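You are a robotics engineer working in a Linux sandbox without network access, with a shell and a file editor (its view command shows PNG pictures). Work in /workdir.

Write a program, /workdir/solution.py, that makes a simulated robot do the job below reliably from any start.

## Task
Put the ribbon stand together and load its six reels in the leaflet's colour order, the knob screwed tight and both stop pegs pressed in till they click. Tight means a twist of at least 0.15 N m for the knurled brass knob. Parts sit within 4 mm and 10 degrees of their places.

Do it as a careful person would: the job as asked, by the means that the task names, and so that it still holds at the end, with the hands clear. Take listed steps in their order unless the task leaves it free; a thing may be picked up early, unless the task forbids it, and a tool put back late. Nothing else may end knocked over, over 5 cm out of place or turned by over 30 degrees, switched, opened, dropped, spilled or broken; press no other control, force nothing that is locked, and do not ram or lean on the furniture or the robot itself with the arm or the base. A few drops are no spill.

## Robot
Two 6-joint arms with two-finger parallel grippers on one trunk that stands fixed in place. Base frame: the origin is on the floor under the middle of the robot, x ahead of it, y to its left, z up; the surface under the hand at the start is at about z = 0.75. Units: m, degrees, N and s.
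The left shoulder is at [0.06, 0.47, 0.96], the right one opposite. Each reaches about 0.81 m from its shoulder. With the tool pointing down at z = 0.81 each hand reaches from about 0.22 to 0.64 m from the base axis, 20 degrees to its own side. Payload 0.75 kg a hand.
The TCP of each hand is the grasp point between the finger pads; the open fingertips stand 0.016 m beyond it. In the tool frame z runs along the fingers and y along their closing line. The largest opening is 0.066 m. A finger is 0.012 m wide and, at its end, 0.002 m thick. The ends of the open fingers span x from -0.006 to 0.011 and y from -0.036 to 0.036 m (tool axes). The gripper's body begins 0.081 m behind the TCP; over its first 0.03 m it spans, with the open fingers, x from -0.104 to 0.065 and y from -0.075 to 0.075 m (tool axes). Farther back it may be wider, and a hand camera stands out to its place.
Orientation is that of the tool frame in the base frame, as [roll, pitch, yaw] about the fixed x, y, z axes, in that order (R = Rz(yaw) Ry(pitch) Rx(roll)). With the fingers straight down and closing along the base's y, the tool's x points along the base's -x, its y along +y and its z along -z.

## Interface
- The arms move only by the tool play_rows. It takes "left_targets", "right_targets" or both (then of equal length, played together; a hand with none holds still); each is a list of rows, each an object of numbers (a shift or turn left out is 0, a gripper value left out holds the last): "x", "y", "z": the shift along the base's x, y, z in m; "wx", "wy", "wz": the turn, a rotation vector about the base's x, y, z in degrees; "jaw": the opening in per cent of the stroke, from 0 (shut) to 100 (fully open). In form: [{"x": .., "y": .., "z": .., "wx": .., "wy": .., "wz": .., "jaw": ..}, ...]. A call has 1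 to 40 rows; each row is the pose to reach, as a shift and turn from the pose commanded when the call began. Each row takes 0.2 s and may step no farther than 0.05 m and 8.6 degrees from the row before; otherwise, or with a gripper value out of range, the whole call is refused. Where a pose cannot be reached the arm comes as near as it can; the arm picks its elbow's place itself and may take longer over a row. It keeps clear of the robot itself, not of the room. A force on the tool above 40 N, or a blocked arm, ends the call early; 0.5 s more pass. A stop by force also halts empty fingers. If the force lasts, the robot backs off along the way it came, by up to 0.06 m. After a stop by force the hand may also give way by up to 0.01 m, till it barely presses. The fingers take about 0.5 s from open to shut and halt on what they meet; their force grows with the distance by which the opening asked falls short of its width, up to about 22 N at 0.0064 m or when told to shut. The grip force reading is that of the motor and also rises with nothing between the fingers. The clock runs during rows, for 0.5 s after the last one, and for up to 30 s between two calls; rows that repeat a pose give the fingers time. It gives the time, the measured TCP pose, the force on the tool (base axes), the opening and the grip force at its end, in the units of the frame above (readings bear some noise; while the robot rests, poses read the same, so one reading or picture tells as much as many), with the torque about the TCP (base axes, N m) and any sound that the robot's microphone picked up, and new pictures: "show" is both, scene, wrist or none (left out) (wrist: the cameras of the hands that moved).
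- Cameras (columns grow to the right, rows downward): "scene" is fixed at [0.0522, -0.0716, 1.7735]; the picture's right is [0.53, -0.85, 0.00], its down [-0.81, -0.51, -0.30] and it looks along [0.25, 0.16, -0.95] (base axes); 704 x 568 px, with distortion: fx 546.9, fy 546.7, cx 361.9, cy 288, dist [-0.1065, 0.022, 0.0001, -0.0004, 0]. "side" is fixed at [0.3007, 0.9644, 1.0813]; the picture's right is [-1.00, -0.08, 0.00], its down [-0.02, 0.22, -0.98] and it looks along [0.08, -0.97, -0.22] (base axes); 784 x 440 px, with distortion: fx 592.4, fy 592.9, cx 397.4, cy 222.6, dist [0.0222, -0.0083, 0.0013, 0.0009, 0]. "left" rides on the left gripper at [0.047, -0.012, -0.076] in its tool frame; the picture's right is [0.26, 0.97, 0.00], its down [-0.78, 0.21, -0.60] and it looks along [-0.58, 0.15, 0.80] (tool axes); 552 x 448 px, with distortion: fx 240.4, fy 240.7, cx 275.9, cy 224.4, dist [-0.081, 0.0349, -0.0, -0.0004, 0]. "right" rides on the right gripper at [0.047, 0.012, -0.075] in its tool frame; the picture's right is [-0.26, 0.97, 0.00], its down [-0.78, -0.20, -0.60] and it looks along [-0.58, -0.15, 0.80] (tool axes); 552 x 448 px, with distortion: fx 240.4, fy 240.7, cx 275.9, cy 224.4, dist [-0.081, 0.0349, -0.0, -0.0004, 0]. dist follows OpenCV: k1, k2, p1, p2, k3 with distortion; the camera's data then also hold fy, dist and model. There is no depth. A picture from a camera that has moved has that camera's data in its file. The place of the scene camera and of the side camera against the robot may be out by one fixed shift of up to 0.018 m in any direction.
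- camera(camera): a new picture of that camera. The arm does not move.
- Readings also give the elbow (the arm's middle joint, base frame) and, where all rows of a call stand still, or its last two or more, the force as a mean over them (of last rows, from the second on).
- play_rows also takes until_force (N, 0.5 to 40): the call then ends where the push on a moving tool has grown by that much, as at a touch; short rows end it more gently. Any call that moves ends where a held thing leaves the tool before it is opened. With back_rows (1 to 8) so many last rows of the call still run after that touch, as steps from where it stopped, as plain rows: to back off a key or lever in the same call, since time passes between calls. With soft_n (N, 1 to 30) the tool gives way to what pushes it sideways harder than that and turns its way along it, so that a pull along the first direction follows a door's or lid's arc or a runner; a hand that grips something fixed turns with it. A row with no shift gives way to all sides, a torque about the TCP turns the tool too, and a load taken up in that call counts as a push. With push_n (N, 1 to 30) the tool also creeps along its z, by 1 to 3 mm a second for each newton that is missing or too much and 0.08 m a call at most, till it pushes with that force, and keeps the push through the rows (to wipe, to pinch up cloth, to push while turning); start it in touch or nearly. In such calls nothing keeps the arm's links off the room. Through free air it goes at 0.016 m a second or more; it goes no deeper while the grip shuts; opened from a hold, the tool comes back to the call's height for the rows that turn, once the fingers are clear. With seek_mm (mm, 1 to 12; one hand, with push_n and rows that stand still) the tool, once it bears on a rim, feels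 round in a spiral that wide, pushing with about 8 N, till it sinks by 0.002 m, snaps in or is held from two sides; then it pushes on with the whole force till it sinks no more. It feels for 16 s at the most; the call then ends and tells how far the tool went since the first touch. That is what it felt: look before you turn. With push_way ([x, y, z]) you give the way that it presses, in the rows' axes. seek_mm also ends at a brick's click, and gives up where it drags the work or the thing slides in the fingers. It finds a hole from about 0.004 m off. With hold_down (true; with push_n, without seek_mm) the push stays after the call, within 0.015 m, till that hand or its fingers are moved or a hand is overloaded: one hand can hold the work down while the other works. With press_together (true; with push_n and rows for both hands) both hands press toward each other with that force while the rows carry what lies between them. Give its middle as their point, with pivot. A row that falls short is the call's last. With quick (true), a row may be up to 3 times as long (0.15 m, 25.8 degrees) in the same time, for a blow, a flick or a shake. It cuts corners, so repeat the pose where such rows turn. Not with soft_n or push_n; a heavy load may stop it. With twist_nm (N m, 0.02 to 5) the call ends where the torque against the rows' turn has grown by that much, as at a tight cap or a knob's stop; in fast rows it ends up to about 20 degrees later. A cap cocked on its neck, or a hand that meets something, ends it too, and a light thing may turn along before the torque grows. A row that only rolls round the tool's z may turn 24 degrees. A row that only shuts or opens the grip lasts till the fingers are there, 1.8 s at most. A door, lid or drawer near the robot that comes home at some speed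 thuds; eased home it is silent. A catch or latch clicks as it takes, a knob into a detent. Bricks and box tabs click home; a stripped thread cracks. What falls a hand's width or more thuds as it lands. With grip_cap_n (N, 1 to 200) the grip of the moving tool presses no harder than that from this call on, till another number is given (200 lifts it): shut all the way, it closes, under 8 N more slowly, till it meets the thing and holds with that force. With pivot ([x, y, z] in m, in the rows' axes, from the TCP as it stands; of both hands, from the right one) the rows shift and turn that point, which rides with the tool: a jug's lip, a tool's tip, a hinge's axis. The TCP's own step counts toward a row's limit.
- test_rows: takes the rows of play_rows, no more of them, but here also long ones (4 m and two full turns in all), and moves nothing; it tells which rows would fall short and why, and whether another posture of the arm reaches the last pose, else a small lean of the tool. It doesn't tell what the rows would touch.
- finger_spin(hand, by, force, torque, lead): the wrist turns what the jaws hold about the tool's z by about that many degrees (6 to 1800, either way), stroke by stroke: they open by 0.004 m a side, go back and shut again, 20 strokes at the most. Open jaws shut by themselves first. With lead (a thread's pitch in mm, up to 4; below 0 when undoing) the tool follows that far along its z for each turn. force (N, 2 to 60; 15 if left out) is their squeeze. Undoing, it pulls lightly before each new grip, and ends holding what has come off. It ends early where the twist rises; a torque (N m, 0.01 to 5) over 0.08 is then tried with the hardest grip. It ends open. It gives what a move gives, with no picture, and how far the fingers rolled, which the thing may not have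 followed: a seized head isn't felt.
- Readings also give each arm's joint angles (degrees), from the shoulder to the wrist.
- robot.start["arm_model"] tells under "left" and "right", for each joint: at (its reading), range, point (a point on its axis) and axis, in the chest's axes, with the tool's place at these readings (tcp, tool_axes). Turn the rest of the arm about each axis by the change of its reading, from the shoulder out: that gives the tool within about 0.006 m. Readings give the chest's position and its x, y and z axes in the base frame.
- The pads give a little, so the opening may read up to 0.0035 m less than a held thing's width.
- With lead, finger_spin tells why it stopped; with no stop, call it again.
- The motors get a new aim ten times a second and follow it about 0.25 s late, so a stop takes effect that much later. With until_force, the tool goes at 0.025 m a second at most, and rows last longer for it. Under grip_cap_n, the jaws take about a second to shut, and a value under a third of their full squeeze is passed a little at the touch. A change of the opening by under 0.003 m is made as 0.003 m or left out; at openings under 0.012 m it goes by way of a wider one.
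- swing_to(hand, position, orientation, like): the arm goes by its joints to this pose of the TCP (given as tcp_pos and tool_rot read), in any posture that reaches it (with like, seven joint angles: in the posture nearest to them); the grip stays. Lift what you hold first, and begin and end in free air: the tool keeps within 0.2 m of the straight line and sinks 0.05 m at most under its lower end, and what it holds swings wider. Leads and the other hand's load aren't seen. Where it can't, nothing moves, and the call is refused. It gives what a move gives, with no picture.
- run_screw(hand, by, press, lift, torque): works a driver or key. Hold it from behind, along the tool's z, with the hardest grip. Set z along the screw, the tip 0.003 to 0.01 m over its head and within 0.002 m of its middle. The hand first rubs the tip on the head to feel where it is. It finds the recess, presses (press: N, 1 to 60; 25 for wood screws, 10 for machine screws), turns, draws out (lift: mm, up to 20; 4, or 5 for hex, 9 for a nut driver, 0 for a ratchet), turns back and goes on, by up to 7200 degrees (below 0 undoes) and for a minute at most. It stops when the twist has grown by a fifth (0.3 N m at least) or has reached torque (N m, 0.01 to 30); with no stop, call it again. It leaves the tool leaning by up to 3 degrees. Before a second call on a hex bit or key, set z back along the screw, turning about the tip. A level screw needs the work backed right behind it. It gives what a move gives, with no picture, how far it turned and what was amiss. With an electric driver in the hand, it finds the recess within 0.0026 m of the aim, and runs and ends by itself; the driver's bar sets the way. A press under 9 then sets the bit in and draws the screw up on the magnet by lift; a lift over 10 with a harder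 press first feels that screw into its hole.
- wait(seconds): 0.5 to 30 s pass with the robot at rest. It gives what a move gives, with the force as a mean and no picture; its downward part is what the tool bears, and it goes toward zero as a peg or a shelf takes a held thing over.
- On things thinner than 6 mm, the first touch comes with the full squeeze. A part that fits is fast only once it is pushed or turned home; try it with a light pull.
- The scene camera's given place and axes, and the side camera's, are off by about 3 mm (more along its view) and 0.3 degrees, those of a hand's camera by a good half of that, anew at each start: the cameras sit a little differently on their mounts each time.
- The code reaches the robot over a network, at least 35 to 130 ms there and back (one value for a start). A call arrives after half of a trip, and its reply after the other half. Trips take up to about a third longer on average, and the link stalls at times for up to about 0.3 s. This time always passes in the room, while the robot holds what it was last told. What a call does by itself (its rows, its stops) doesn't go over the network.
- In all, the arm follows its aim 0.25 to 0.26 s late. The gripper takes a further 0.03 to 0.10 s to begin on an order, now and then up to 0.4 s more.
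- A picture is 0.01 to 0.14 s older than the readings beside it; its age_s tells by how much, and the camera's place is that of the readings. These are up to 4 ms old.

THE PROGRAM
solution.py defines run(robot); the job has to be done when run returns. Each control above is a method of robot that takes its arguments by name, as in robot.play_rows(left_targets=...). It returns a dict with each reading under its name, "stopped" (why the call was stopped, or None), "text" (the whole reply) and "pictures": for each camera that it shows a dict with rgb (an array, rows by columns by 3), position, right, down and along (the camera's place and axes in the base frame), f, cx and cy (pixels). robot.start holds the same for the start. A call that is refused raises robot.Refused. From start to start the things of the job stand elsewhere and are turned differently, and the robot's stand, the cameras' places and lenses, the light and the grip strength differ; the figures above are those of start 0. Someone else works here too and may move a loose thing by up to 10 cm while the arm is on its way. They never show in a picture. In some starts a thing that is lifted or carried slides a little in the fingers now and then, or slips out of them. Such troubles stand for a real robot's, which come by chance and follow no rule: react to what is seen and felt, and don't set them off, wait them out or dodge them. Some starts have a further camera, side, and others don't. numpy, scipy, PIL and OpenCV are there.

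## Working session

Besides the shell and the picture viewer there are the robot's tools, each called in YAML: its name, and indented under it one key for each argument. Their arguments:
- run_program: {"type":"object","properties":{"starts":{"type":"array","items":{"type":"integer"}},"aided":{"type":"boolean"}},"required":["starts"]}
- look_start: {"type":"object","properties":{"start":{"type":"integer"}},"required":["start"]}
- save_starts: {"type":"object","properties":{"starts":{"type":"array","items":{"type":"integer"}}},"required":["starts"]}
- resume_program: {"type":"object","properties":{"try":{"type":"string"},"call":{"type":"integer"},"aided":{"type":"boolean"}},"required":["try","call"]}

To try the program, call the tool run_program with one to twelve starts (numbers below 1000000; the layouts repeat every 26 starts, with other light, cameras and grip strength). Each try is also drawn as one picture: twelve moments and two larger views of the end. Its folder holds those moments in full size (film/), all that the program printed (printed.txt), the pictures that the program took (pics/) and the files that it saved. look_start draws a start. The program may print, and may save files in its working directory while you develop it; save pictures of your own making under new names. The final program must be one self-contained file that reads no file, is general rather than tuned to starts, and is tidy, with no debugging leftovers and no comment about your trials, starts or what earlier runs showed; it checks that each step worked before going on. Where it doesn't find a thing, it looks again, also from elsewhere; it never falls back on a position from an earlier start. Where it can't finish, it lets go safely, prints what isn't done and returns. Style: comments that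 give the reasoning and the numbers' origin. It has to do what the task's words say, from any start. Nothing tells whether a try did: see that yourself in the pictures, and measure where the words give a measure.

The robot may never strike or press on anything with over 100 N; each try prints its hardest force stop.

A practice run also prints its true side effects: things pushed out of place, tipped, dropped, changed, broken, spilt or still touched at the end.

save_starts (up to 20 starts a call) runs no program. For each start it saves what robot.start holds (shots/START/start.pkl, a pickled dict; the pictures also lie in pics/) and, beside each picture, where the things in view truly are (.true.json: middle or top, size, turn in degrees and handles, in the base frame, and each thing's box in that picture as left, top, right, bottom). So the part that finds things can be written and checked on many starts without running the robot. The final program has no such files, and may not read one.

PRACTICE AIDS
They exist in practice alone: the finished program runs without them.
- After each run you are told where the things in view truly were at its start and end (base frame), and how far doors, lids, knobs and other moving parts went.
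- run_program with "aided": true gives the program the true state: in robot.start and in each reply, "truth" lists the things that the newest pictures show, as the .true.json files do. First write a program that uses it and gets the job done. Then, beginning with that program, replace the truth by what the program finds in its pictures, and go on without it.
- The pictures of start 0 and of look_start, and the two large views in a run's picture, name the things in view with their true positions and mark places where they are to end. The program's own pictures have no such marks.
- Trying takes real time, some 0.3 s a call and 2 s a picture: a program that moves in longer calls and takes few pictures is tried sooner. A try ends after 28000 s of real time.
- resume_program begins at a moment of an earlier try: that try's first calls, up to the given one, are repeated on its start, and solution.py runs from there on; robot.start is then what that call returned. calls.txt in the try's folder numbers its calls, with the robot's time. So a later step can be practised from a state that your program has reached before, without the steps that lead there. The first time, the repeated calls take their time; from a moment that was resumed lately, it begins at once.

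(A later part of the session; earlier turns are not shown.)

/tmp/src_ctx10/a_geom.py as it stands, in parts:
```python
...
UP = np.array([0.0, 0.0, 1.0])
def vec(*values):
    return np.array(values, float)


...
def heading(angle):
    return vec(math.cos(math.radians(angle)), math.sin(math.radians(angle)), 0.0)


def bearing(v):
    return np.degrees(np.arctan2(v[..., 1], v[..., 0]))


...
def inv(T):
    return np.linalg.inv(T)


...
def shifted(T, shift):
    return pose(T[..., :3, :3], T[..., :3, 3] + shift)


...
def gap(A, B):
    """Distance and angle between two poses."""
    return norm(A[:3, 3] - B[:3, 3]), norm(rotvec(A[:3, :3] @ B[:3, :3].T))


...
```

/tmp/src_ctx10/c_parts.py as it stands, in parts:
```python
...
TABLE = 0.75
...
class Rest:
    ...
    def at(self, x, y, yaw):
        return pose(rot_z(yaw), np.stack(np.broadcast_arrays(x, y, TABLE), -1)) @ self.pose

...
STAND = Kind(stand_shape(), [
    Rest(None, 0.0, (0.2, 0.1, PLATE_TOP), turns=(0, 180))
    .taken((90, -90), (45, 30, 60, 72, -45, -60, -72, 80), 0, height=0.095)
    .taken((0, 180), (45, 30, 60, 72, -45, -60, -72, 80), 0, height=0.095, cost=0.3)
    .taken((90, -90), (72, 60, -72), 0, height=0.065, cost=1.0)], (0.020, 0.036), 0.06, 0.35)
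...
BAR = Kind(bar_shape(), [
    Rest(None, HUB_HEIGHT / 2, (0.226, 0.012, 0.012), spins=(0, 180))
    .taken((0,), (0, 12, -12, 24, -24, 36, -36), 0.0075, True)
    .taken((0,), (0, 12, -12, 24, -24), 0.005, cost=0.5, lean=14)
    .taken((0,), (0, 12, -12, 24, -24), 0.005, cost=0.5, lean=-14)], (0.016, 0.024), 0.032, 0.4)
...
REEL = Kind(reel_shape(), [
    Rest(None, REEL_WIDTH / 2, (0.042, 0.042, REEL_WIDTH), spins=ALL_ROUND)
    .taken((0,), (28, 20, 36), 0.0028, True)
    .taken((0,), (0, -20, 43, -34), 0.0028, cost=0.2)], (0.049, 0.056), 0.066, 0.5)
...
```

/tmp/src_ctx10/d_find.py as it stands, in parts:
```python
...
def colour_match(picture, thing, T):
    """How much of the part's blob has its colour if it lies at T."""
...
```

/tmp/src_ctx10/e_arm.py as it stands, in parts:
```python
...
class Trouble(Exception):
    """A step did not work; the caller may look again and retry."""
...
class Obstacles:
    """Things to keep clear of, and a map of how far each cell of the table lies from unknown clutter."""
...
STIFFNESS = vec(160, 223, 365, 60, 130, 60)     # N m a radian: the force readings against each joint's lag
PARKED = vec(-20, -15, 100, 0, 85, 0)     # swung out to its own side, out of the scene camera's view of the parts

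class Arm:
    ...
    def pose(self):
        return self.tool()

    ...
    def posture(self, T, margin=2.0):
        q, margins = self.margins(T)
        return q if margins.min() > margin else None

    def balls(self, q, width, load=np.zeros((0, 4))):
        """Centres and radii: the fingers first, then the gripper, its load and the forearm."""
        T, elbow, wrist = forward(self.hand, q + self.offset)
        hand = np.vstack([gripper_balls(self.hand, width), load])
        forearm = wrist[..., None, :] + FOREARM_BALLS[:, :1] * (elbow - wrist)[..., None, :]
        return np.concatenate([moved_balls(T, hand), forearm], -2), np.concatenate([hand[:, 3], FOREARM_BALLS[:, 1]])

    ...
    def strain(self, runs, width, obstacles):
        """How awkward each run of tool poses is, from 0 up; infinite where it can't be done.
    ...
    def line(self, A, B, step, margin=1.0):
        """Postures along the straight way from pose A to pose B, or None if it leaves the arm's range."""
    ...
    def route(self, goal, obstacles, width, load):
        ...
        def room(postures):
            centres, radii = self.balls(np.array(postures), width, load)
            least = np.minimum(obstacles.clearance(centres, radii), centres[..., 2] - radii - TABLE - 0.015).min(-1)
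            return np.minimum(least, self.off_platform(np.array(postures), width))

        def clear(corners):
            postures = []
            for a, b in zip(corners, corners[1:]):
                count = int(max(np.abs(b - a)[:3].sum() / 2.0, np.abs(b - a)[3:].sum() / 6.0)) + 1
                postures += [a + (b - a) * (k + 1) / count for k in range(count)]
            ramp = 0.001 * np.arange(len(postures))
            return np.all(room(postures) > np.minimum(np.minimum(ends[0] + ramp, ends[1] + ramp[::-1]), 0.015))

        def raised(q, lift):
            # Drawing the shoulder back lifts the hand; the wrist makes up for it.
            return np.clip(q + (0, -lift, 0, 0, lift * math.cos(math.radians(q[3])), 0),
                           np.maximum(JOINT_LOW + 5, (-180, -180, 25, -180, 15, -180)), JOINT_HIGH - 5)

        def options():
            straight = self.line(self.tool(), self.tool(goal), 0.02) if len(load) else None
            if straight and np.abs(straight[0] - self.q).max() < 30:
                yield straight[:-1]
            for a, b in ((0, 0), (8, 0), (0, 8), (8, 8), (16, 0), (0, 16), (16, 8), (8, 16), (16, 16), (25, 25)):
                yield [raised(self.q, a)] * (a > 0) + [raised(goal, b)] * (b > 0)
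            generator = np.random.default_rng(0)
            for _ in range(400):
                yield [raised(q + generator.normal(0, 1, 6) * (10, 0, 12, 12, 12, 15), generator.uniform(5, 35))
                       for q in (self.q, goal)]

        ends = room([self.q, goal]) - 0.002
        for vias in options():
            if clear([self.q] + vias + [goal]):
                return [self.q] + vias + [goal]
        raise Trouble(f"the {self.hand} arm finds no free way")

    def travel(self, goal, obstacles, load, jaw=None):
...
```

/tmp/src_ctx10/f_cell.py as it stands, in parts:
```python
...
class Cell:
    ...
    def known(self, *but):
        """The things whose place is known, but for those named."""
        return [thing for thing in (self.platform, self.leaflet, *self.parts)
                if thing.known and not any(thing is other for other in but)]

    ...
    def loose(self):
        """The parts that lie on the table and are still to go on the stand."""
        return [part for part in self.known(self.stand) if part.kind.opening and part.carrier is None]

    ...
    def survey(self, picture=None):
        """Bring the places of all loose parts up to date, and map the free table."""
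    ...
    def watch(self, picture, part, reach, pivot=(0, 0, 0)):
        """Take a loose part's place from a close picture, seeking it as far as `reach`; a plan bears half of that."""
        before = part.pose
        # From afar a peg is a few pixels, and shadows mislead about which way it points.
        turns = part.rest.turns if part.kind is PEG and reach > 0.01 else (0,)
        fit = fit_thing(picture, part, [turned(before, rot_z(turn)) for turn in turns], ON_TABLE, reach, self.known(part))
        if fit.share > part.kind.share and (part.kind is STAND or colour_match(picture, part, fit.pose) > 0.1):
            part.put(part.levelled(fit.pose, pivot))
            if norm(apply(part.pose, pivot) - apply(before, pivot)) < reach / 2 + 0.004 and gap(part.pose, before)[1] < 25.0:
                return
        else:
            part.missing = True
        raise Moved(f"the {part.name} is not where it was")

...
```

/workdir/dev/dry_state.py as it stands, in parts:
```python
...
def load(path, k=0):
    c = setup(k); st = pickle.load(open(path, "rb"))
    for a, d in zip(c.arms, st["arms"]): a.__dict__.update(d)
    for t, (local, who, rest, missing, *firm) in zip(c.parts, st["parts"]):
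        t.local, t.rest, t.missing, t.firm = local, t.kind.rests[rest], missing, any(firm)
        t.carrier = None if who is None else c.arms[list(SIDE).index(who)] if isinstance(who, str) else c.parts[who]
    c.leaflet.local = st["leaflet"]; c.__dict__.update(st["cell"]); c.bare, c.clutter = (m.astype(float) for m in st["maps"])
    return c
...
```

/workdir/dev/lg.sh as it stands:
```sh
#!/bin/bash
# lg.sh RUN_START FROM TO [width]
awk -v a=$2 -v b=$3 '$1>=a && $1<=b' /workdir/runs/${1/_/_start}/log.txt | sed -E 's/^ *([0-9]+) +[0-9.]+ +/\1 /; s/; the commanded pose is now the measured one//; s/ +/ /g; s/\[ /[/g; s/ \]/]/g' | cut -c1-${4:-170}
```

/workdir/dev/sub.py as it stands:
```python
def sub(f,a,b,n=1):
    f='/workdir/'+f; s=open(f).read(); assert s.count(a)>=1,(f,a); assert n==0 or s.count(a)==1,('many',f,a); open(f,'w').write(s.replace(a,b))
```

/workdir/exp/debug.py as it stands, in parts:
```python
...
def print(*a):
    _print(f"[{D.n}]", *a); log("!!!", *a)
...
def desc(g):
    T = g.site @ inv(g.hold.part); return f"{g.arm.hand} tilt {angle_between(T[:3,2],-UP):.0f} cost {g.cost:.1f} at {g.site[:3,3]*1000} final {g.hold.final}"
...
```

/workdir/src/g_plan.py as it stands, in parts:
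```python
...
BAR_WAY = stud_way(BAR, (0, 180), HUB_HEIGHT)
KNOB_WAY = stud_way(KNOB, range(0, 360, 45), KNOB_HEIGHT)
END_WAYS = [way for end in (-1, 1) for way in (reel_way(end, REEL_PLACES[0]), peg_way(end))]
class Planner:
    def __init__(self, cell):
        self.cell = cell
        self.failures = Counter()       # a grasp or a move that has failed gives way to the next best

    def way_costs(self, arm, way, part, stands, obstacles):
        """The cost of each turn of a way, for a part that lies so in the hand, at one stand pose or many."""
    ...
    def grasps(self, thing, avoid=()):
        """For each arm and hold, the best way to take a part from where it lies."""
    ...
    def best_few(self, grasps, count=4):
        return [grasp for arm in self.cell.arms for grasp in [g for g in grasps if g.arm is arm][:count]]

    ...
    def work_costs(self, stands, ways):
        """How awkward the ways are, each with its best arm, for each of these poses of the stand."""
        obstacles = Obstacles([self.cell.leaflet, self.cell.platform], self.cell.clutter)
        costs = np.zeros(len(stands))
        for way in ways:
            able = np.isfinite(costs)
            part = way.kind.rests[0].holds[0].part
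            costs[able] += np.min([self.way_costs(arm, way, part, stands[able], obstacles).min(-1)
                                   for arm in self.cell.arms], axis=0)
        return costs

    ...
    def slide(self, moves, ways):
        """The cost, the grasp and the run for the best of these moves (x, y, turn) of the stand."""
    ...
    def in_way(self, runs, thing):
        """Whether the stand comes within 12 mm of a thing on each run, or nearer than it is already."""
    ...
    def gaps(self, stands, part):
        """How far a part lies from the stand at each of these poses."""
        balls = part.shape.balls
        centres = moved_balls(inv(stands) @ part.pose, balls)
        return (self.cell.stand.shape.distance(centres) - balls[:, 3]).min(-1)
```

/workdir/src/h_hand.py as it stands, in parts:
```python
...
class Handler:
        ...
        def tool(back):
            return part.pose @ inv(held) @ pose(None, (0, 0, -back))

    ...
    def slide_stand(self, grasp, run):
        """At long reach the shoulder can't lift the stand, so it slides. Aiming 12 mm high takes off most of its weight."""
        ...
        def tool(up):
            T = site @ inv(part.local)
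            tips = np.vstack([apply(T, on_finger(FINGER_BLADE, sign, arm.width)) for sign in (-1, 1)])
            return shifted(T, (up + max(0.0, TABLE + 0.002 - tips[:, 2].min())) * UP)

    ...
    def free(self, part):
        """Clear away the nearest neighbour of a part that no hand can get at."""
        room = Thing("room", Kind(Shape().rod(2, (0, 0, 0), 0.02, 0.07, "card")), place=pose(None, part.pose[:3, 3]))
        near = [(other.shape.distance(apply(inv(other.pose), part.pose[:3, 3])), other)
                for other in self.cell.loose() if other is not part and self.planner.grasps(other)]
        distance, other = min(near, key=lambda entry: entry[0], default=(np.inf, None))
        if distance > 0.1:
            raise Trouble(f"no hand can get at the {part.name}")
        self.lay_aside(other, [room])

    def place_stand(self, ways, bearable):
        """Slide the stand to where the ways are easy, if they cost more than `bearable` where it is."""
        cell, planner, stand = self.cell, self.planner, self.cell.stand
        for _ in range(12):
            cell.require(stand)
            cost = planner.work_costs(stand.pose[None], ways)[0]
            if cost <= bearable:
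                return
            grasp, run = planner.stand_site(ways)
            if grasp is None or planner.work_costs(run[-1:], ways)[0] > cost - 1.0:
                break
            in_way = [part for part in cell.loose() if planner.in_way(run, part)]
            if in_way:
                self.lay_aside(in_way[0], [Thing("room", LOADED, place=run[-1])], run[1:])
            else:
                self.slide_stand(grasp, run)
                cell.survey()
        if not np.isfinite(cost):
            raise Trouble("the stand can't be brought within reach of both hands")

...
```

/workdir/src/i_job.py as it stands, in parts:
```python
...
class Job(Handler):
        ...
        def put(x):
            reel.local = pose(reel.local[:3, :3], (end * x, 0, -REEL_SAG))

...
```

```bash
cd /workdir; for r in runs/04[23]_start*; do echo "$r: $(grep -E 'not where it was|stopped' $r/printed.txt | cut -c1-70 | tr '\n' ';' | cut -c1-330)"; done; cat src/d_find.py
```

```text
runs/042_start53: 
runs/042_start54: [112] cross bar: the stand is not where it was;
runs/042_start60: [393] blue reel: the blue reel is not where it was;
runs/042_start65: [91] knob: the knob is not where it was;[104] knob: the knob is not where it was;
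runs/043_start55: 
runs/043_start56: [74] cross bar: the left arm was stopped: stopped in row 21 (left hand;
runs/043_start58: 
runs/043_start61: [64] cross bar: the stand is not where it was;[211] knob: the right arm was stopped: stopped in row 7 (right hand): ;
runs/043_start63: 
runs/043_start64: [114] cross bar: the left arm was stopped: stopped in row 8 (left hand;[200] knob: the left arm was stopped: stopped in row 6 (left hand): th;
runs/043_start66: [90] cross bar: the stand is not where it was;
runs/043_start67: [58] cross bar: the stand is not where it was;
runs/043_start68: [644] second stop peg: the stop peg is not where it was;[651] second stop peg: the stop peg is not where it was;[658] second stop peg: the stop peg is not where it was;[665] second stop peg: the stop peg is not where it was;[672] second stop peg: the stop peg is not where it was;[679] second stop peg: the stop peg is not where i
runs/043_start69: 
runs/043_start71: 
runs/043_start79: 
# ---------------------------------------------------------------------------
# Finding parts: a blob of the right colour and size seen from above, then a fit of its edges.
# ---------------------------------------------------------------------------
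GRID = 0.002
CELLS = np.stack(np.meshgrid(np.arange(0.16, 0.80, GRID), np.arange(-0.50, 0.70, GRID), [TABLE], indexing="ij"),
                 -1)[:, :, 0]      # all of the table that a hand can reach

# How far a fit may stray from its guess: turns (degrees) about x, y, z and shifts (m) along them.
ON_TABLE = vec(1, 1, 10, 0.01, 0.01, 0.002)     # base axes; the arm's own error is the only tilt
ROUGH = vec(6, 6, 10, 0.03, 0.03, 0.03)         # base axes, before the arm's offsets are known
IN_HAND = vec(2, 6, 2, 0.003, 0.001, 0.003)     # tool axes; the pads set all but the turn about y


def cell_of(points):
    index = np.rint((points[..., :2] - CELLS[0, 0, :2]) / GRID).astype(int)
    return tuple(np.moveaxis(np.clip(index, 0, np.array(CELLS.shape[:2]) - 1), -1, 0))


def top_view(picture, height):
    """The picture's colours on the level plane `height` above the table, and where it shows that plane."""
    seen = apply(inv(picture.place), CELLS + height * UP)
    pixels = picture.project(seen)
    # Past 58 degrees off its axis the lens model folds back into the picture.
    shown = picture.shows(pixels) & (np.hypot(seen[..., 0], seen[..., 1]) < 1.6 * seen[..., 2])
    return picture.sample(picture.soft, pixels), shown


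def table_colour(pictures):
    """The commonest colour between the two arms."""
    middle = (np.abs(CELLS[..., 0] - 0.45) < 0.15) & (np.abs(CELLS[..., 1]) < 0.3)
    views = [top_view(picture, 0.0) for picture in pictures]
    return np.median(np.vstack([colours[shown & middle] for colours, shown in views]), axis=0)


def tones(colours, table):
    r, g, b = np.moveaxis(np.log(colours / table + 0.02), -1, 0)
    return np.stack([r - g, b - g, (r + g + b) / 3], -1).astype(np.float32)


def likeness(tone, colour):
    """From 0 to 1. Cameras differ in saturation, so strong colours get more leeway; shadows halve the light."""
    best = 0.0
    for a, b, v in TONES[colour]:
        hue = ((tone[..., 0] - a) ** 2 + (tone[..., 1] - b) ** 2) / (0.07 + 0.27 * math.hypot(a, b)) ** 2
        best = np.maximum(best, np.exp(-0.5 * (hue + (tone[..., 2] - v) ** 2 / 0.45 ** 2)))
    return best.astype(np.float32)


def greyness(tone):
    """From 0 to 1: how like the table the hue is, in light or shadow."""
    return np.exp(-0.5 * (tone[..., 0] ** 2 + tone[..., 1] ** 2) / 0.11 ** 2)


def bare_cells(picture):
    """The cells that are lit, and those of them that have the table's hue."""
    colours, shown = top_view(picture, 0.0)
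    tone = tones(cv2.GaussianBlur(colours, (0, 0), 1.0), picture.table)
    lit = shown & (tone[..., 2] > -1.0)
    return lit, lit & (greyness(tone) > 0.3)


def table_top(picture):
    """The job's own table, as the hull of the largest bare patch. The next table bears other people's things."""
    patches, _ = ndimage.label(ndimage.binary_opening(bare_cells(picture)[1], iterations=3))
    cells = np.argwhere(patches == 1 + np.bincount(patches.ravel())[1:].argmax())
    return cv2.fillConvexPoly(np.zeros(patches.shape, np.uint8), cv2.convexHull(cells[:, ::-1].astype(np.int32)), 1) > 0


def rectangle(length, width, yaw, size):
    offsets = np.arange(-size, size + 1) * GRID
    u, v = np.moveaxis(np.stack(np.meshgrid(offsets, offsets, indexing="ij"), -1) @ rot_z(yaw)[:2, :2], -1, 0)
    return (np.clip((length / 2 - np.abs(u)) / GRID + 0.5, 0, 1) * np.clip((width / 2 - np.abs(v)) / GRID + 0.5, 0, 1))


def blobs(like, ground, length, width, allowed, count):
    """The best places (x, y, yaw, score) for a rectangle that is `like` inside and has `ground` around it."""
    size = int((math.hypot(length, width) / 2 + 0.012) / GRID)
    yaws = np.arange(0, 180, min(30.0, math.degrees(0.016 / length))) if length > 1.2 * width else [0.0]
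    score, best_yaw = np.zeros_like(like), np.zeros_like(like)
    for yaw in yaws:
        inside = rectangle(length, width, yaw, size)
        around = rectangle(length + 0.02, width + 0.02, yaw, size) - rectangle(length + 0.008, width + 0.008, yaw, size)
        response = cv2.filter2D(like, -1, inside / inside.sum() - around / around.sum())
        response *= 0.3 + 0.7 * cv2.filter2D(ground, -1, around / around.sum())
        best_yaw[response > score] = yaw
        score = np.maximum(score, response)
    tops = (score == ndimage.maximum_filter(score, 15)) & allowed & (score > max(0.1, 0.4 * score[allowed].max(initial=0)))
    order = np.argsort(-score[tops])[:count]
    return np.column_stack([CELLS[tops][:, :2], best_yaw[tops], score[tops]])[order]


def covered(picture, things, height=0.0):
    """The cells (at that height) that the things hide in the picture."""
    points = (CELLS[::2, ::2] + height * UP).reshape(-1, 3)
    hidden = np.zeros(len(points), bool)
    for thing in things:
        hidden |= thing.shape.hides(apply(inv(thing.pose), picture.place[:3, 3]), apply(inv(thing.pose), points))
    hidden = hidden.reshape(CELLS[::2, ::2].shape[:2]).astype(np.uint8)
    return cv2.resize(hidden, CELLS.shape[1::-1], interpolation=cv2.INTER_NEAREST) > 0


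def fit_part(picture, shape, guess, spread, reach=0.0, bodies=(), axes=np.eye(3), tries=3):
    """Fit a shape near its guessed pose, which may be `reach` m out. The fit's `pose` is in the base frame.

    `spread` is given in `axes`; `bodies` are the other things, as (shape, pose).
    """
    X = inv(picture.place) @ guess
    share = (guess[:3, :3].T @ axes) ** 2
    spread = np.sqrt(np.concatenate([share @ spread[:3] ** 2, share @ spread[3:] ** 2]))
    screens = [(other, inv(picture.place) @ T) for other, T in bodies]
    screens = [(other, Y) for other, Y in screens
               if angle_between(X[:3, 3], Y[:3, 3]) < shape.apparent(X) + other.apparent(Y) + 3.0]
    pixels = min(40.0, reach * picture.f / norm(X[:3, 3]))
    starts = [X] + (slide_search(picture, shape, X, pixels, screens, tries) if pixels > 3 else [])
    reaches = (8, 6, 4, 3, 2, 2) if norm(X[:3, 3]) < picture.f / 1000 else (4, 3, 2, 2)
    fit = max((fit_shape(picture, shape, start, spread, reaches, screens, X) for start in starts),
              key=lambda fit: fit.amount)
    fit.pose = picture.place @ fit.X
    return fit


def fit_thing(picture, thing, guesses, spread, reach, others, axes=np.eye(3), tries=3):
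    """The best fit from several guesses. What it carries goes with each guess; what is `firm` there is fitted with it."""
    firm = [other for other in others if other.rides(thing) and other.firm]
    shape = thing.shape
    if firm:
        shape = Group([(part.shape, inv(thing.pose) @ part.pose) for part in (thing, *firm)])
    fits = [fit_part(picture, shape, guess, spread, reach, [
        (other.shape, guess @ inv(thing.pose) @ other.pose if other.rides(thing) else other.pose)
        for other in others if other not in firm], axes, tries) for guess in guesses]
    return max(fits, key=lambda fit: fit.amount)


def colour_match(picture, thing, T):
    """How much of the part's blob has its colour if it lies at T."""
    length, width, height = thing.rest.blob
    spots = np.stack(np.meshgrid(np.linspace(-0.4, 0.4, 9) * length, np.linspace(-0.4, 0.4, 9) * width, [height]), -1)
    pixels = picture.project(apply(inv(picture.place) @ T @ inv(thing.rest.pose), spots[:, :, 0]))
    shown = picture.shows(pixels)
    like = likeness(tones(picture.sample(picture.soft, pixels), picture.table), thing.colour)
    return float(like[shown].mean()) if shown.any() else 0.0


def search(picture, thing, others, rests, region, rough=False):
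    """The best fit of a part in a region of the cells, clear of the others unless the camera's place is `rough`; or None."""
    best = None
    for rest in rests:
        length, width, height = rest.blob
        colours, shown = top_view(picture, height)
        tone = tones(colours, picture.table)
        allowed = shown & region & ~covered(picture, [other for other in others if not (rough or other.rides(thing))], height)
        like = likeness(tone, thing.colour) * shown
        for x, y, yaw, score in blobs(like, greyness(tone), length, width, allowed, 3):
            fit = fit_thing(picture, thing, rest.at(x, y, yaw + np.array(rest.turns)), ROUGH if rough else ON_TABLE,
                            0.012, others, tries=2)
            fit.rest, fit.merit = rest, fit.share * math.sqrt(score)
            if fit.share > thing.kind.share and (best is None or fit.merit > best.merit):
                best = fit
    return best


# The leaflet is an A3 sheet on a desk that slopes at 60 degrees; its origin is the middle of its lower
# edge, 6 mm above the table. Its view from above is drawn to 0.635 of full size, the label toward the reader.
LEAFLET_SLOPE, PANEL, PANEL_SCALE = 59.5, vec(0.0998, 0.045, 0.0), 0.635
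PANEL_HEIGHT = 0.006 + PANEL[1] * math.sin(math.radians(LEAFLET_SLOPE))


def leaflet_shape():
    shape = Shape(0.005).box((-0.212, -0.005, -0.2), (0.212, 0.3, 0.0), "card", edges=False)
    shape.patch((0, 0.1485, 0), (0.21, 0, 0), (0, 0.1485, 0), UP, -LIGHTER)
    shape.patch(PANEL, (0.069, 0, 0), (0, 0.033, 0), UP, LIGHTER)
    return shape


LEAFLET = Kind(leaflet_shape())


def read_leaflet(picture):
    """The six colours as drawn from the stand's -x end to its +x end, and the sheet's pose; or None."""
    colours, shown = top_view(picture, PANEL_HEIGHT)
    tone = tones(colours, picture.table)
    maps = np.dstack([cv2.GaussianBlur(likeness(tone, colour) * shown, (0, 0), 1.5) for colour in RIBBONS])
    places = PANEL_SCALE * np.concatenate([-vec(*REEL_PLACES[::-1]), REEL_PLACES])
    best = (0.0,)
    for yaw in np.arange(-135.0, -44.0, 2.0):
        shifts = np.outer(places / GRID, heading(yaw))
        stack = np.array([np.roll(maps, (-round(dx), -round(dy)), (0, 1)) for dx, dy, _ in shifts])
        score = np.sqrt(stack.max(0)).sum(-1) + np.sqrt(stack.max(-1)).sum(0)
        i, j = np.unravel_index(score.argmax(), score.shape)
        best = max(best, (score[i, j], yaw, i, j, stack[:, i, j]), key=lambda entry: entry[0])
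    _, yaw, i, j, match = best
    slots, order = linear_sum_assignment(-match)
    if np.sort(match[slots, order])[1] < 0.15:
        return None
    # The short row gives the yaw to some 8 degrees; the sheet's edges give it better.
    turns = [rot_z(yaw + more) @ rot_x(LEAFLET_SLOPE) for more in range(-12, 13, 3)]
    fits = [fit_part(picture, LEAFLET.shape, pose(R, CELLS[i, j] + PANEL_HEIGHT * UP - R @ PANEL),
                     vec(0.3, 0.3, 2, 0.01, 0.01, 0.002), 0.015, tries=1) for R in turns]
    return [RIBBONS[k] for k in order], max(fits, key=lambda fit: fit.amount).pose
```

```bash
cd /workdir; cat dev/sub.py; dev/lg.sh 043_68 636 660 200 | grep -E "fit|PICK|!!!"; cd dev; ls ../runs/043_start79/ov/state*; dev=1; tail -25 ../runs/043_start79/log.txt | cut -c1-200
```

```text
def sub(f,a,b,n=1):
    f='/workdir/'+f; s=open(f).read(); assert s.count(a)>=1,(f,a); assert n==0 or s.count(a)==1,('many',f,a); open(f,'w').write(s.replace(a,b))
642 PICK stop peg left tilt 20 cost 0.8 at [384.3 105.2 756.5] final False
644 fit watch stop peg pic 644 share 0.83 n 29 off [0.4 0.7 -0.5] [0.1 0. 2.1]
644 !!! second stop peg: the stop peg is not where it was
649 PICK stop peg left tilt 20 cost 1.5 at [384.2 105.2 756.5] final False
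651 fit watch stop peg pic 651 share 0.80 n 28 off [0.7 0.2 -1.4] [0.2 0.1 2.3]
651 !!! second stop peg: the stop peg is not where it was
656 PICK stop peg left tilt 20 cost 2.0 at [384.2 105.1 756.5] final False
658 fit watch stop peg pic 658 share 0.89 n 31 off [1. 0.2 0.3] [-0.2 0.3 -178.5]
658 !!! second stop peg: the stop peg is not where it was
../runs/043_start79/ov/state_0028.pkl
../runs/043_start79/ov/state_0054.pkl
../runs/043_start79/ov/state_0055.pkl
../runs/043_start79/ov/state_0056.pkl
../runs/043_start79/ov/state_0057.pkl
../runs/043_start79/ov/state_0058.pkl
../runs/043_start79/ov/state_0059.pkl
  51  145.6   jaw (0.066,) 0.0659
  53  153.0   travel right 1 miss [-0.7 -0.3  1.3] q [-20.  -15.3 100.   -0.2  84.9  -0.1]
  54  153.0 survey []
  54  153.0 !!! cross bar: the pink reel can't be moved out of the way
  54  153.0 === STEP cross bar cpu 81
  55  153.0 survey []
  55  153.0 !!! cross bar: the pink reel can't be moved out of the way
  55  153.0 === STEP cross bar cpu 93
  56  153.0 survey []
  56  153.0 !!! cross bar: the pink reel can't be moved out of the way
  56  153.0 === STEP cross bar cpu 106
  57  153.0 survey []
  57  153.0 !!! cross bar: the pink reel can't be moved out of the way
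  57  153.0 === STEP cross bar cpu 118
  58  153.0 survey []
  58  153.0 !!! cross bar: the pink reel can't be moved out of the way
  58  153.0 === STEP cross bar cpu 131
  59  153.0 survey []
  59  153.0 !!! cross bar: the pink reel can't be moved out of the way
  59  153.0 === STEP cross bar cpu 144
  60  153.0 survey []
  60  153.0 !!! cross bar: the pink reel can't be moved out of the way
  60  153.0 !!! gave up at: cross bar
  60  153.0 !!! Not done: cross bar, knob, green reel, yellow reel, blue reel, pink reel, purple reel, red reel, first stop peg, second stop peg
  60  153.0 END [np.float64(-201.8), np.float64(-100.1), np.float64(249.6), np.float64(-331.3), np.float64(215.0), np.float64(128.1)] [array([157.7, 211.6,  -2. ]), array([-104.1,  177.1,   -2. ])] [5
```

View /workdir/runs/043_start79/film.png

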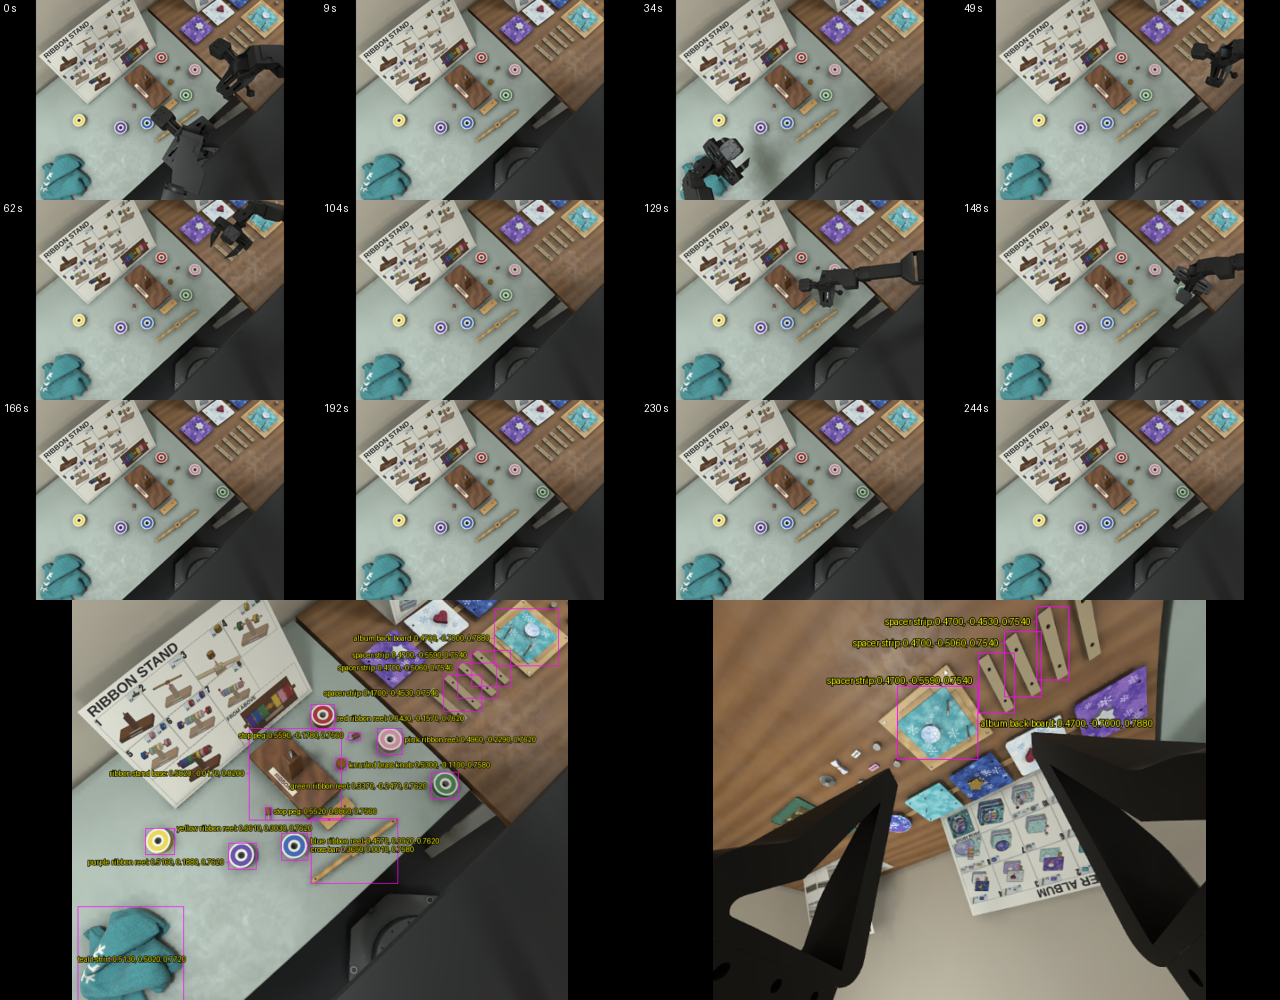

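```bash
cd /workdir/dev; cat > ed.py <<'E'
from sub import sub
sub('src/e_arm.py', '''        def options():
            straight = self.line(self.tool(), self.tool(goal), 0.02) if len(load) else None
            if straight and np.abs(straight[0] - self.q).max() < 30:
                yield straight[:-1]
            for a, b in ((0, 0), (8, 0), (0, 8), (8, 8), (16, 0), (0, 16), (16, 8), (8, 16), (16, 16), (25, 25)):
                yield [raised(self.q, a)] * (a > 0) + [raised(goal, b)] * (b > 0)
            generator = np.random.default_rng(0)
            for _ in range(400):
                yield [raised(q + generator.normal(0, 1, 6) * (10, 0, 12, 12, 12, 15), generator.uniform(5, 35))
                       for q in (self.q, goal)]

        ends = room([self.q, goal]) - 0.002
        for vias in options():
            if clear([self.q] + vias + [goal]):
                return [self.q] + vias + [goal]
        raise Trouble(f"the {self.hand} arm finds no free way")
''', '''        def ascent(q):
            """From q straight up till hand and load are over all things, or as far as there is room and reach."""
            centres, radii = self.balls(q, width, load)
            postures = [q]
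            for lift in np.arange(0.025, OVER_ALL - (centres[:, 2] - radii).min() + 0.025, 0.025):
                higher = self.posture(shifted(self.tool(q), lift * UP))
                if higher is None or np.abs(higher - postures[-1]).max() > 30 or room([higher]) < min(room([q]), 0.015):
                    break
                postures.append(higher)
            return postures

        def options(start, end, chances):
            straight = self.line(self.tool(start), self.tool(end), 0.02) if len(load) else None
            if straight and np.abs(straight[0] - start).max() < 30:
                yield straight[:-1]
            for a, b in ((0, 0), (8, 0), (0, 8), (8, 8), (16, 0), (0, 16), (16, 8), (8, 16), (16, 16), (25, 25)):
                yield [raised(start, a)] * (a > 0) + [raised(end, b)] * (b > 0)
            generator = np.random.default_rng(0)
            for _ in range(chances):
                yield [raised(q + generator.normal(0, 1, 6) * (10, 0, 12, 12, 12, 15), generator.uniform(5, 35))
                       for q in (start, end)]

        ends = room([self.q, goal]) - 0.002
        # Somebody may shift the stand meanwhile, so all but short ways lead over the top of it.
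        far = gap(self.tool(), self.tool(goal))[0] > 0.04
        for up, down, chances in [(ascent(self.q), ascent(goal)[::-1], 0)] * far + [([self.q], [goal], 400)]:
            for vias in options(up[-1], down[0], chances):
                if clear(up + vias + down):
                    return up + vias + down
        raise Trouble(f"the {self.hand} arm finds no free way")
''')
sub('src/e_arm.py', '''PARKED = vec(''', '''OVER_ALL = TABLE + 0.165        # the loaded stand is 15 cm high
PARKED = vec(''')
sub('src/f_cell.py', '''        if fit.share > part.kind.share and (part.kind is STAND or colour_match(picture, part, fit.pose) > 0.1):
''', '''        # In the hand's own shadow colours mislead; clear edges at the very place are proof enough.
        sure = part.kind is STAND or fit.share > 0.65 and gap(fit.pose, before)[0] < 0.006
        if fit.share > part.kind.share and (sure or colour_match(picture, part, fit.pose) > 0.1):
''')
sub('src/g_plan.py', '''        self.failures = Counter()       # a grasp or a move that has failed gives way to the next best
''', '''        self.failures = Counter()       # a grasp or a move that has failed gives way to the next best
        self.hemmed_in = []             # parts that no hand gets at till the stand has made room
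''')
sub('src/g_plan.py', '''        costs = np.zeros(len(stands))
        for way in ways:
''', '''        costs = sum((25.0 * (self.gaps(stands, part) < 0.05) for part in self.hemmed_in), np.zeros(len(stands)))
        for way in ways:
''')
sub('src/h_hand.py', '''        """Clear away the nearest neighbour of a part that no hand can get at."""
''', '''        """Clear away the nearest neighbour of a part that no hand can get at, or have the stand make room."""
''')
sub('src/h_hand.py', '''        if distance > 0.1:
            raise Trouble(f"no hand can get at the {part.name}")
''', '''        if self.planner.gaps(self.cell.stand.pose, part) < min(distance, 0.05) and part not in self.planner.hemmed_in:
            self.planner.hemmed_in.append(part)
            raise Trouble(f"the stand hems in the {part.name}")
        if distance > 0.1:
            raise Trouble(f"no hand can get at the {part.name}")
''')
sub('src/h_hand.py', '''                self.slide_stand(grasp, run)
                cell.survey()
''', '''                self.slide_stand(grasp, run)
                planner.hemmed_in.clear()
                cell.survey()
''')
E
python3 ed.py; cat > dbg1.py <<'E'
from dry_state import *
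c = load('../runs/043_start79/ov/state_0028.pkl'); p = Planner(c); ways = [BAR_WAY, KNOB_WAY] + END_WAYS
for t in c.known(c.platform): print(t.name, (t.pose[:2,3]*1000).round(), [f"{g.arm.hand[0]}{g.cost:.1f}" for g in p.best_few(p.grasps(t), 1)] if t.kind.opening else "")
print([(desc(g), round(g.cost,1)) for g in p.best_few(p.grasps(c.stand), 8)])
stand, here = c.stand, c.stand.pose
goals = np.mgrid[0.28:0.6:0.015, -0.3:0.4:0.015, -105:106:15].reshape(3, -1).T
def show(b): return "none" if b[1] is None else f"{b[0]:.1f} {desc(b[1])} via {(b[2][6,:2,3]*1000).round()} to {(b[2][-1,:2,3]*1000).round()} {bearing(b[2][-1,:3,0]):.0f} {[t.name for t in c.loose() if p.in_way(b[2], t)]}"
print(show(p.slide(goals - here[:3, 3] * (1, 1, 0), ways)))
for length, way in product((0.05, 0.075, 0.1, 0.125), range(0, 360, 45)):
    b = p.slide(length * heading(way) + np.outer((-30, 0, 30), UP), [])
    if b[1] is not None:
        stand.put(b[2][-1]); b2 = p.slide(goals - b[2][-1, :3, 3] * (1, 1, 0), ways); s2 = show(b2); stand.put(here)
        print(length, way, show(b), "||", s2)
E
python3 dbg1.py
```

```text
leaflet [698.  14.] 
stand [590. -22.] ['r1.5']
purple reel [522. 185.] ['l0.1']
blue reel [462.  89.] ['l0.1', 'r1.6']
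green reel [ 440. -118.] ['l2.2', 'r0.1']
yellow reel [668. 300.] ['l0.3']
pink reel [ 500. -233.] ['r0.1']
red reel [ 648. -161.] ['r0.8']
cross bar [370.  -2.] ['l0.3', 'r0.2']
spare block [456. -29.] 
knob [ 535. -114.] ['r0.3']
stop peg [ 563. -187.] ['r0.1']
stop peg [562.  80.] ['l0.8']
[('rt60', np.float64(1.5)), ('rt60', np.float64(2.0)), ('rt72', np.float64(2.0)), ('rt45', np.float64(2.6)), ('rt45', np.float64(2.7)), ('rt80', np.float64(2.9)), ('rt72', np.float64(3.2))]
36.7 rt60 via [ 590. -165.] to [ 430. -165.] 136 ['green reel', 'pink reel', 'red reel', 'cross bar', 'knob', 'stop peg']
```

```bash
cd /workdir/dev; cat dry_slide.py; sed -n 1,40p dry.py; cat > dbg1.py <<'E'
from dry_state import *
c = load('../runs/043_start79/ov/state_0028.pkl'); p = Planner(c)
print(len(STAND.shape.balls), STAND.shape.balls[:, 3].round(3), len(BAR.shape.balls), len(REEL.shape.balls), len(STAND.rests[0].holds))
g = np.mgrid[0.28:0.66:0.015, -0.3:0.4:0.015, -120:121:15].reshape(3, -1)
sites = STAND.rests[0].at(*g); print(len(sites))
t0 = time.time(); obstacles = Obstacles([c.leaflet, c.platform, c.block], c.clutter); n = 0
for arm, hold in product(c.arms[:1], STAND.rests[0].holds):
    s = arm.strain((sites @ inv(hold.part))[:, None], 0.03, obstacles); n += np.isfinite(s).sum()
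print(time.time() - t0, n)
E
python3 dbg1.py; grep -n "def inverse" -A32 ../src/a_geom.py; grep -n "balls" ../src/b_fit.py
```

```text
src = open("dry.py").read(); exec(src[:src.index("def dry(")])
ims = []; ks = list(eval(sys.argv[1])); seed = int(sys.argv[2]) if len(sys.argv) > 2 else 0
for k in ks:
    c = setup(k, seed); p = Planner(c); ways = [BAR_WAY, KNOB_WAY] + END_WAYS
    for it in range(12):
        t0 = time.time(); S0 = c.stand.pose
        now = p.work_costs(S0[None], ways)[0]
        if now <= 4: break
        g, run = p.stand_site(ways)
        if g is None: print(k, "NONE", now, (S0[:2, 3] * 1000).round(), round(c.stand.yaw())); break
        if p.work_costs(run[-1:], ways)[0] > now - 1: print(k, "stays", now); break
        inw = [t for t in c.loose() if p.in_way(run, t)]
        if inw:
            t = inw[0]; cc, gg, s = p.lay_down(t, p.grasps(t), avoid=[Thing("room", LOADED, place=T) for T in run[2::2]])
            if gg is None: print(k, "CANT MOVE", t.name); break
            print(k, "  aside", t.name, f"{cc:.1f}", flush=True); t.put(s); continue
        print(k, (S0[:2, 3] * 1000).round(), round(c.stand.yaw()), (run[6][:2, 3] * 1000).round(), "->", (run[-1][:2, 3] * 1000).round(), round(float(bearing(run[-1][:3, 0]))), desc(g), f"w{p.work_costs(run[-1:], ways)[0]:.1f} blk {p.gaps(run, c.block).min()*1000:.0f}", f"{time.time()-t0:.0f}s", flush=True)
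        c.stand.put(run[-1])
from data import *
np.set_printoptions(precision=2)
class Fake:
    class Refused(Exception): pass
def setup(k,seed=0):
    d=pickle.load(open(f'/workdir/shots/{k}/start.pkl','rb')); r=Fake(); r.start=d; c=Cell(r); W=truth(k)
    S={kk%26:v for kk,v in SUR.items()}
    if k in S: W=S[k]['W']
    P=Picture((S[k]['scene'] if k in S else d)['pictures']['scene']); P.table=table_colour([P])
    for n,t in dict(stand=c.stand,bar=c.bar,knob=c.knob,block=c.block,peg1=c.pegs[0],peg2=c.pegs[1],**c.reels).items():
        if n in W: t.put(t.rest.at(*W[n][:2,3],bearing(W[n][:3,0])+(180 if 'peg' in n else 0)))
    if 'leaflet' in W: c.leaflet.local=W['leaflet']@pose(rot_x(59.5),(0,-.097,-.1267))
    else: c.leaflet.local=(read_leaflet(P) or (0,pose(rot_z(-90)@rot_x(59.5),(.72,.05,.756))))[1]
    if k in S: c.map_table(P)
    else:
        x,y=CELLS[...,0],CELLS[...,1]; front=min(t.pose[0,3] for t in c.parts if t.known)-.04; right=min(t.pose[1,3] for t in c.parts if t.known)-.04
        left=max(t.pose[1,3] for t in c.parts if t.known)+.08
        c.bare=GRID*ndimage.distance_transform_edt((x>front)&(y>right)&(y<left)); c.clutter=GRID*ndimage.distance_transform_edt((y>right)&(y<left))
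    g=np.random.default_rng(k+100*seed)
    for a in c.arms: a.offset=g.normal(0,1,6)*(1,.5,.6,2.5,1.6,2.5); a.q=PARKED.copy()
    return c
SUR=surveys()
def desc(g): 
    T=g.site@inv(g.hold.part); return f"{g.arm.hand[0]}t{angle_between(T[:3,2],-UP):.0f}"
def dry(k,seed=0):
    t0=time.time(); c=setup(k,seed); p=Planner(c); out=[]; ways=[BAR_WAY,KNOB_WAY]+END_WAYS; S0=c.stand.pose
    def view(): return draw({**{n:t.pose for n,t in c.reels.items() if t.known},**{n:t.pose for n,t in dict(stand=c.stand,bar=c.bar,knob=c.knob,block=c.block,peg1=c.pegs[0],peg2=c.pegs[1]).items() if t.known},'leaflet':pose(rot_z(bearing(c.leaflet.pose[:3,0])),apply(c.leaflet.pose,(0,.19,0)))},[S0])
    now=p.work_costs(c.stand.pose[None],ways)[0]; out.append(f'now {now:.1f}')
    if now>4:
        cost,g,site=p.stand_site(ways)
        if g is None: out.append('NO STAND SITE'); print(k,*out); return view()
        out.append(f'S {cost:.1f} {desc(g)}/{g.cost:.1f} w{p.work_costs(site[None],ways)[0]:.1f}')
        for t in c.parts:
            if t.known and t.kind.opening and t is not c.stand and p.gaps(site,t)<0.012:
                cc,g,s=p.lay_down(t,p.grasps(t),avoid=[Thing('x',STAND,place=site)]); out.append(f'aside {t.name[:4]} {cc:.1f}')
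                if g: t.put(s)
        c.stand.put(site)
    im=view()
    steps=[(c.bar,BAR_WAY),(c.knob,KNOB_WAY)]+[(c.reels[n],reel_way(e,x)) for x,pr in zip(REEL_PLACES,(('green','yellow'),('blue','pink'),('purple','red'))) for e,n in zip((-1,1),pr)]+[(c.pegs[0],peg_way(-1)),(c.pegs[1],peg_way(1))]
    for t,way in steps:
47 [0.01 0.01 0.01 0.01 0.01 0.01 0.01 0.01 0.01 0.01 0.01 0.01 0.01 0.01 0.01 0.01 0.01 0.01 0.01 0.01 0.01 0.01 0.01 0.01 0.01 0.01 0.01 0.01 0.01 0.01 0.01 0.01 0.01 0.01 0.01 0.01 0.01 0.01 0.
 0.   0.   0.   0.   0.   0.   0.   0.  ] 18 4 38
20774
3.244002103805542 248821
142:def inverse(hand, T):
143-    """The elbow-up posture with the wrist bent forward that reaches T, ranges unchecked.
144-
145-    Out of reach it gives a straight elbow, which lies outside the range that is used.
146-    """
147-    def arccos(x):
148-        return np.degrees(np.arccos(np.clip(x, -1.0, 1.0)))
149-
150-    s = SIDE[hand]
151-    w = T[..., :3, 3] - WRIST_TO_TCP * T[..., :3, 2] - shoulder(hand)
152-    upper, reach = norm(UPPER_ARM), np.linalg.norm(w, axis=-1)
153-    crank = arccos(UPPER_ARM[2] / upper)
154-    elbow = crank + arccos((reach ** 2 - upper ** 2 - FOREARM ** 2) / (2 * upper * FOREARM))
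155-    lift = arccos(w[..., 2] / reach) - crank - arccos((reach ** 2 + upper ** 2 - FOREARM ** 2) / (2 * upper * reach))
156-    M = np.swapaxes(rot_z(bearing(w)) @ rot_y(lift + elbow), -1, -2) @ T[..., :3, :3]
157-    spin = bearing(M[..., 2, :] * (-1, 1, 1))
158-    return np.stack([-s * bearing(w), lift, elbow, -s * bearing(M[..., 2]), arccos(M[..., 2, 2]), -s * spin], -1)
168:    def balls(self):
170:        balls = []
176:                balls.append((*((s.low + s.high) / 2 + offset), radius))
177:        return np.array(balls)
```

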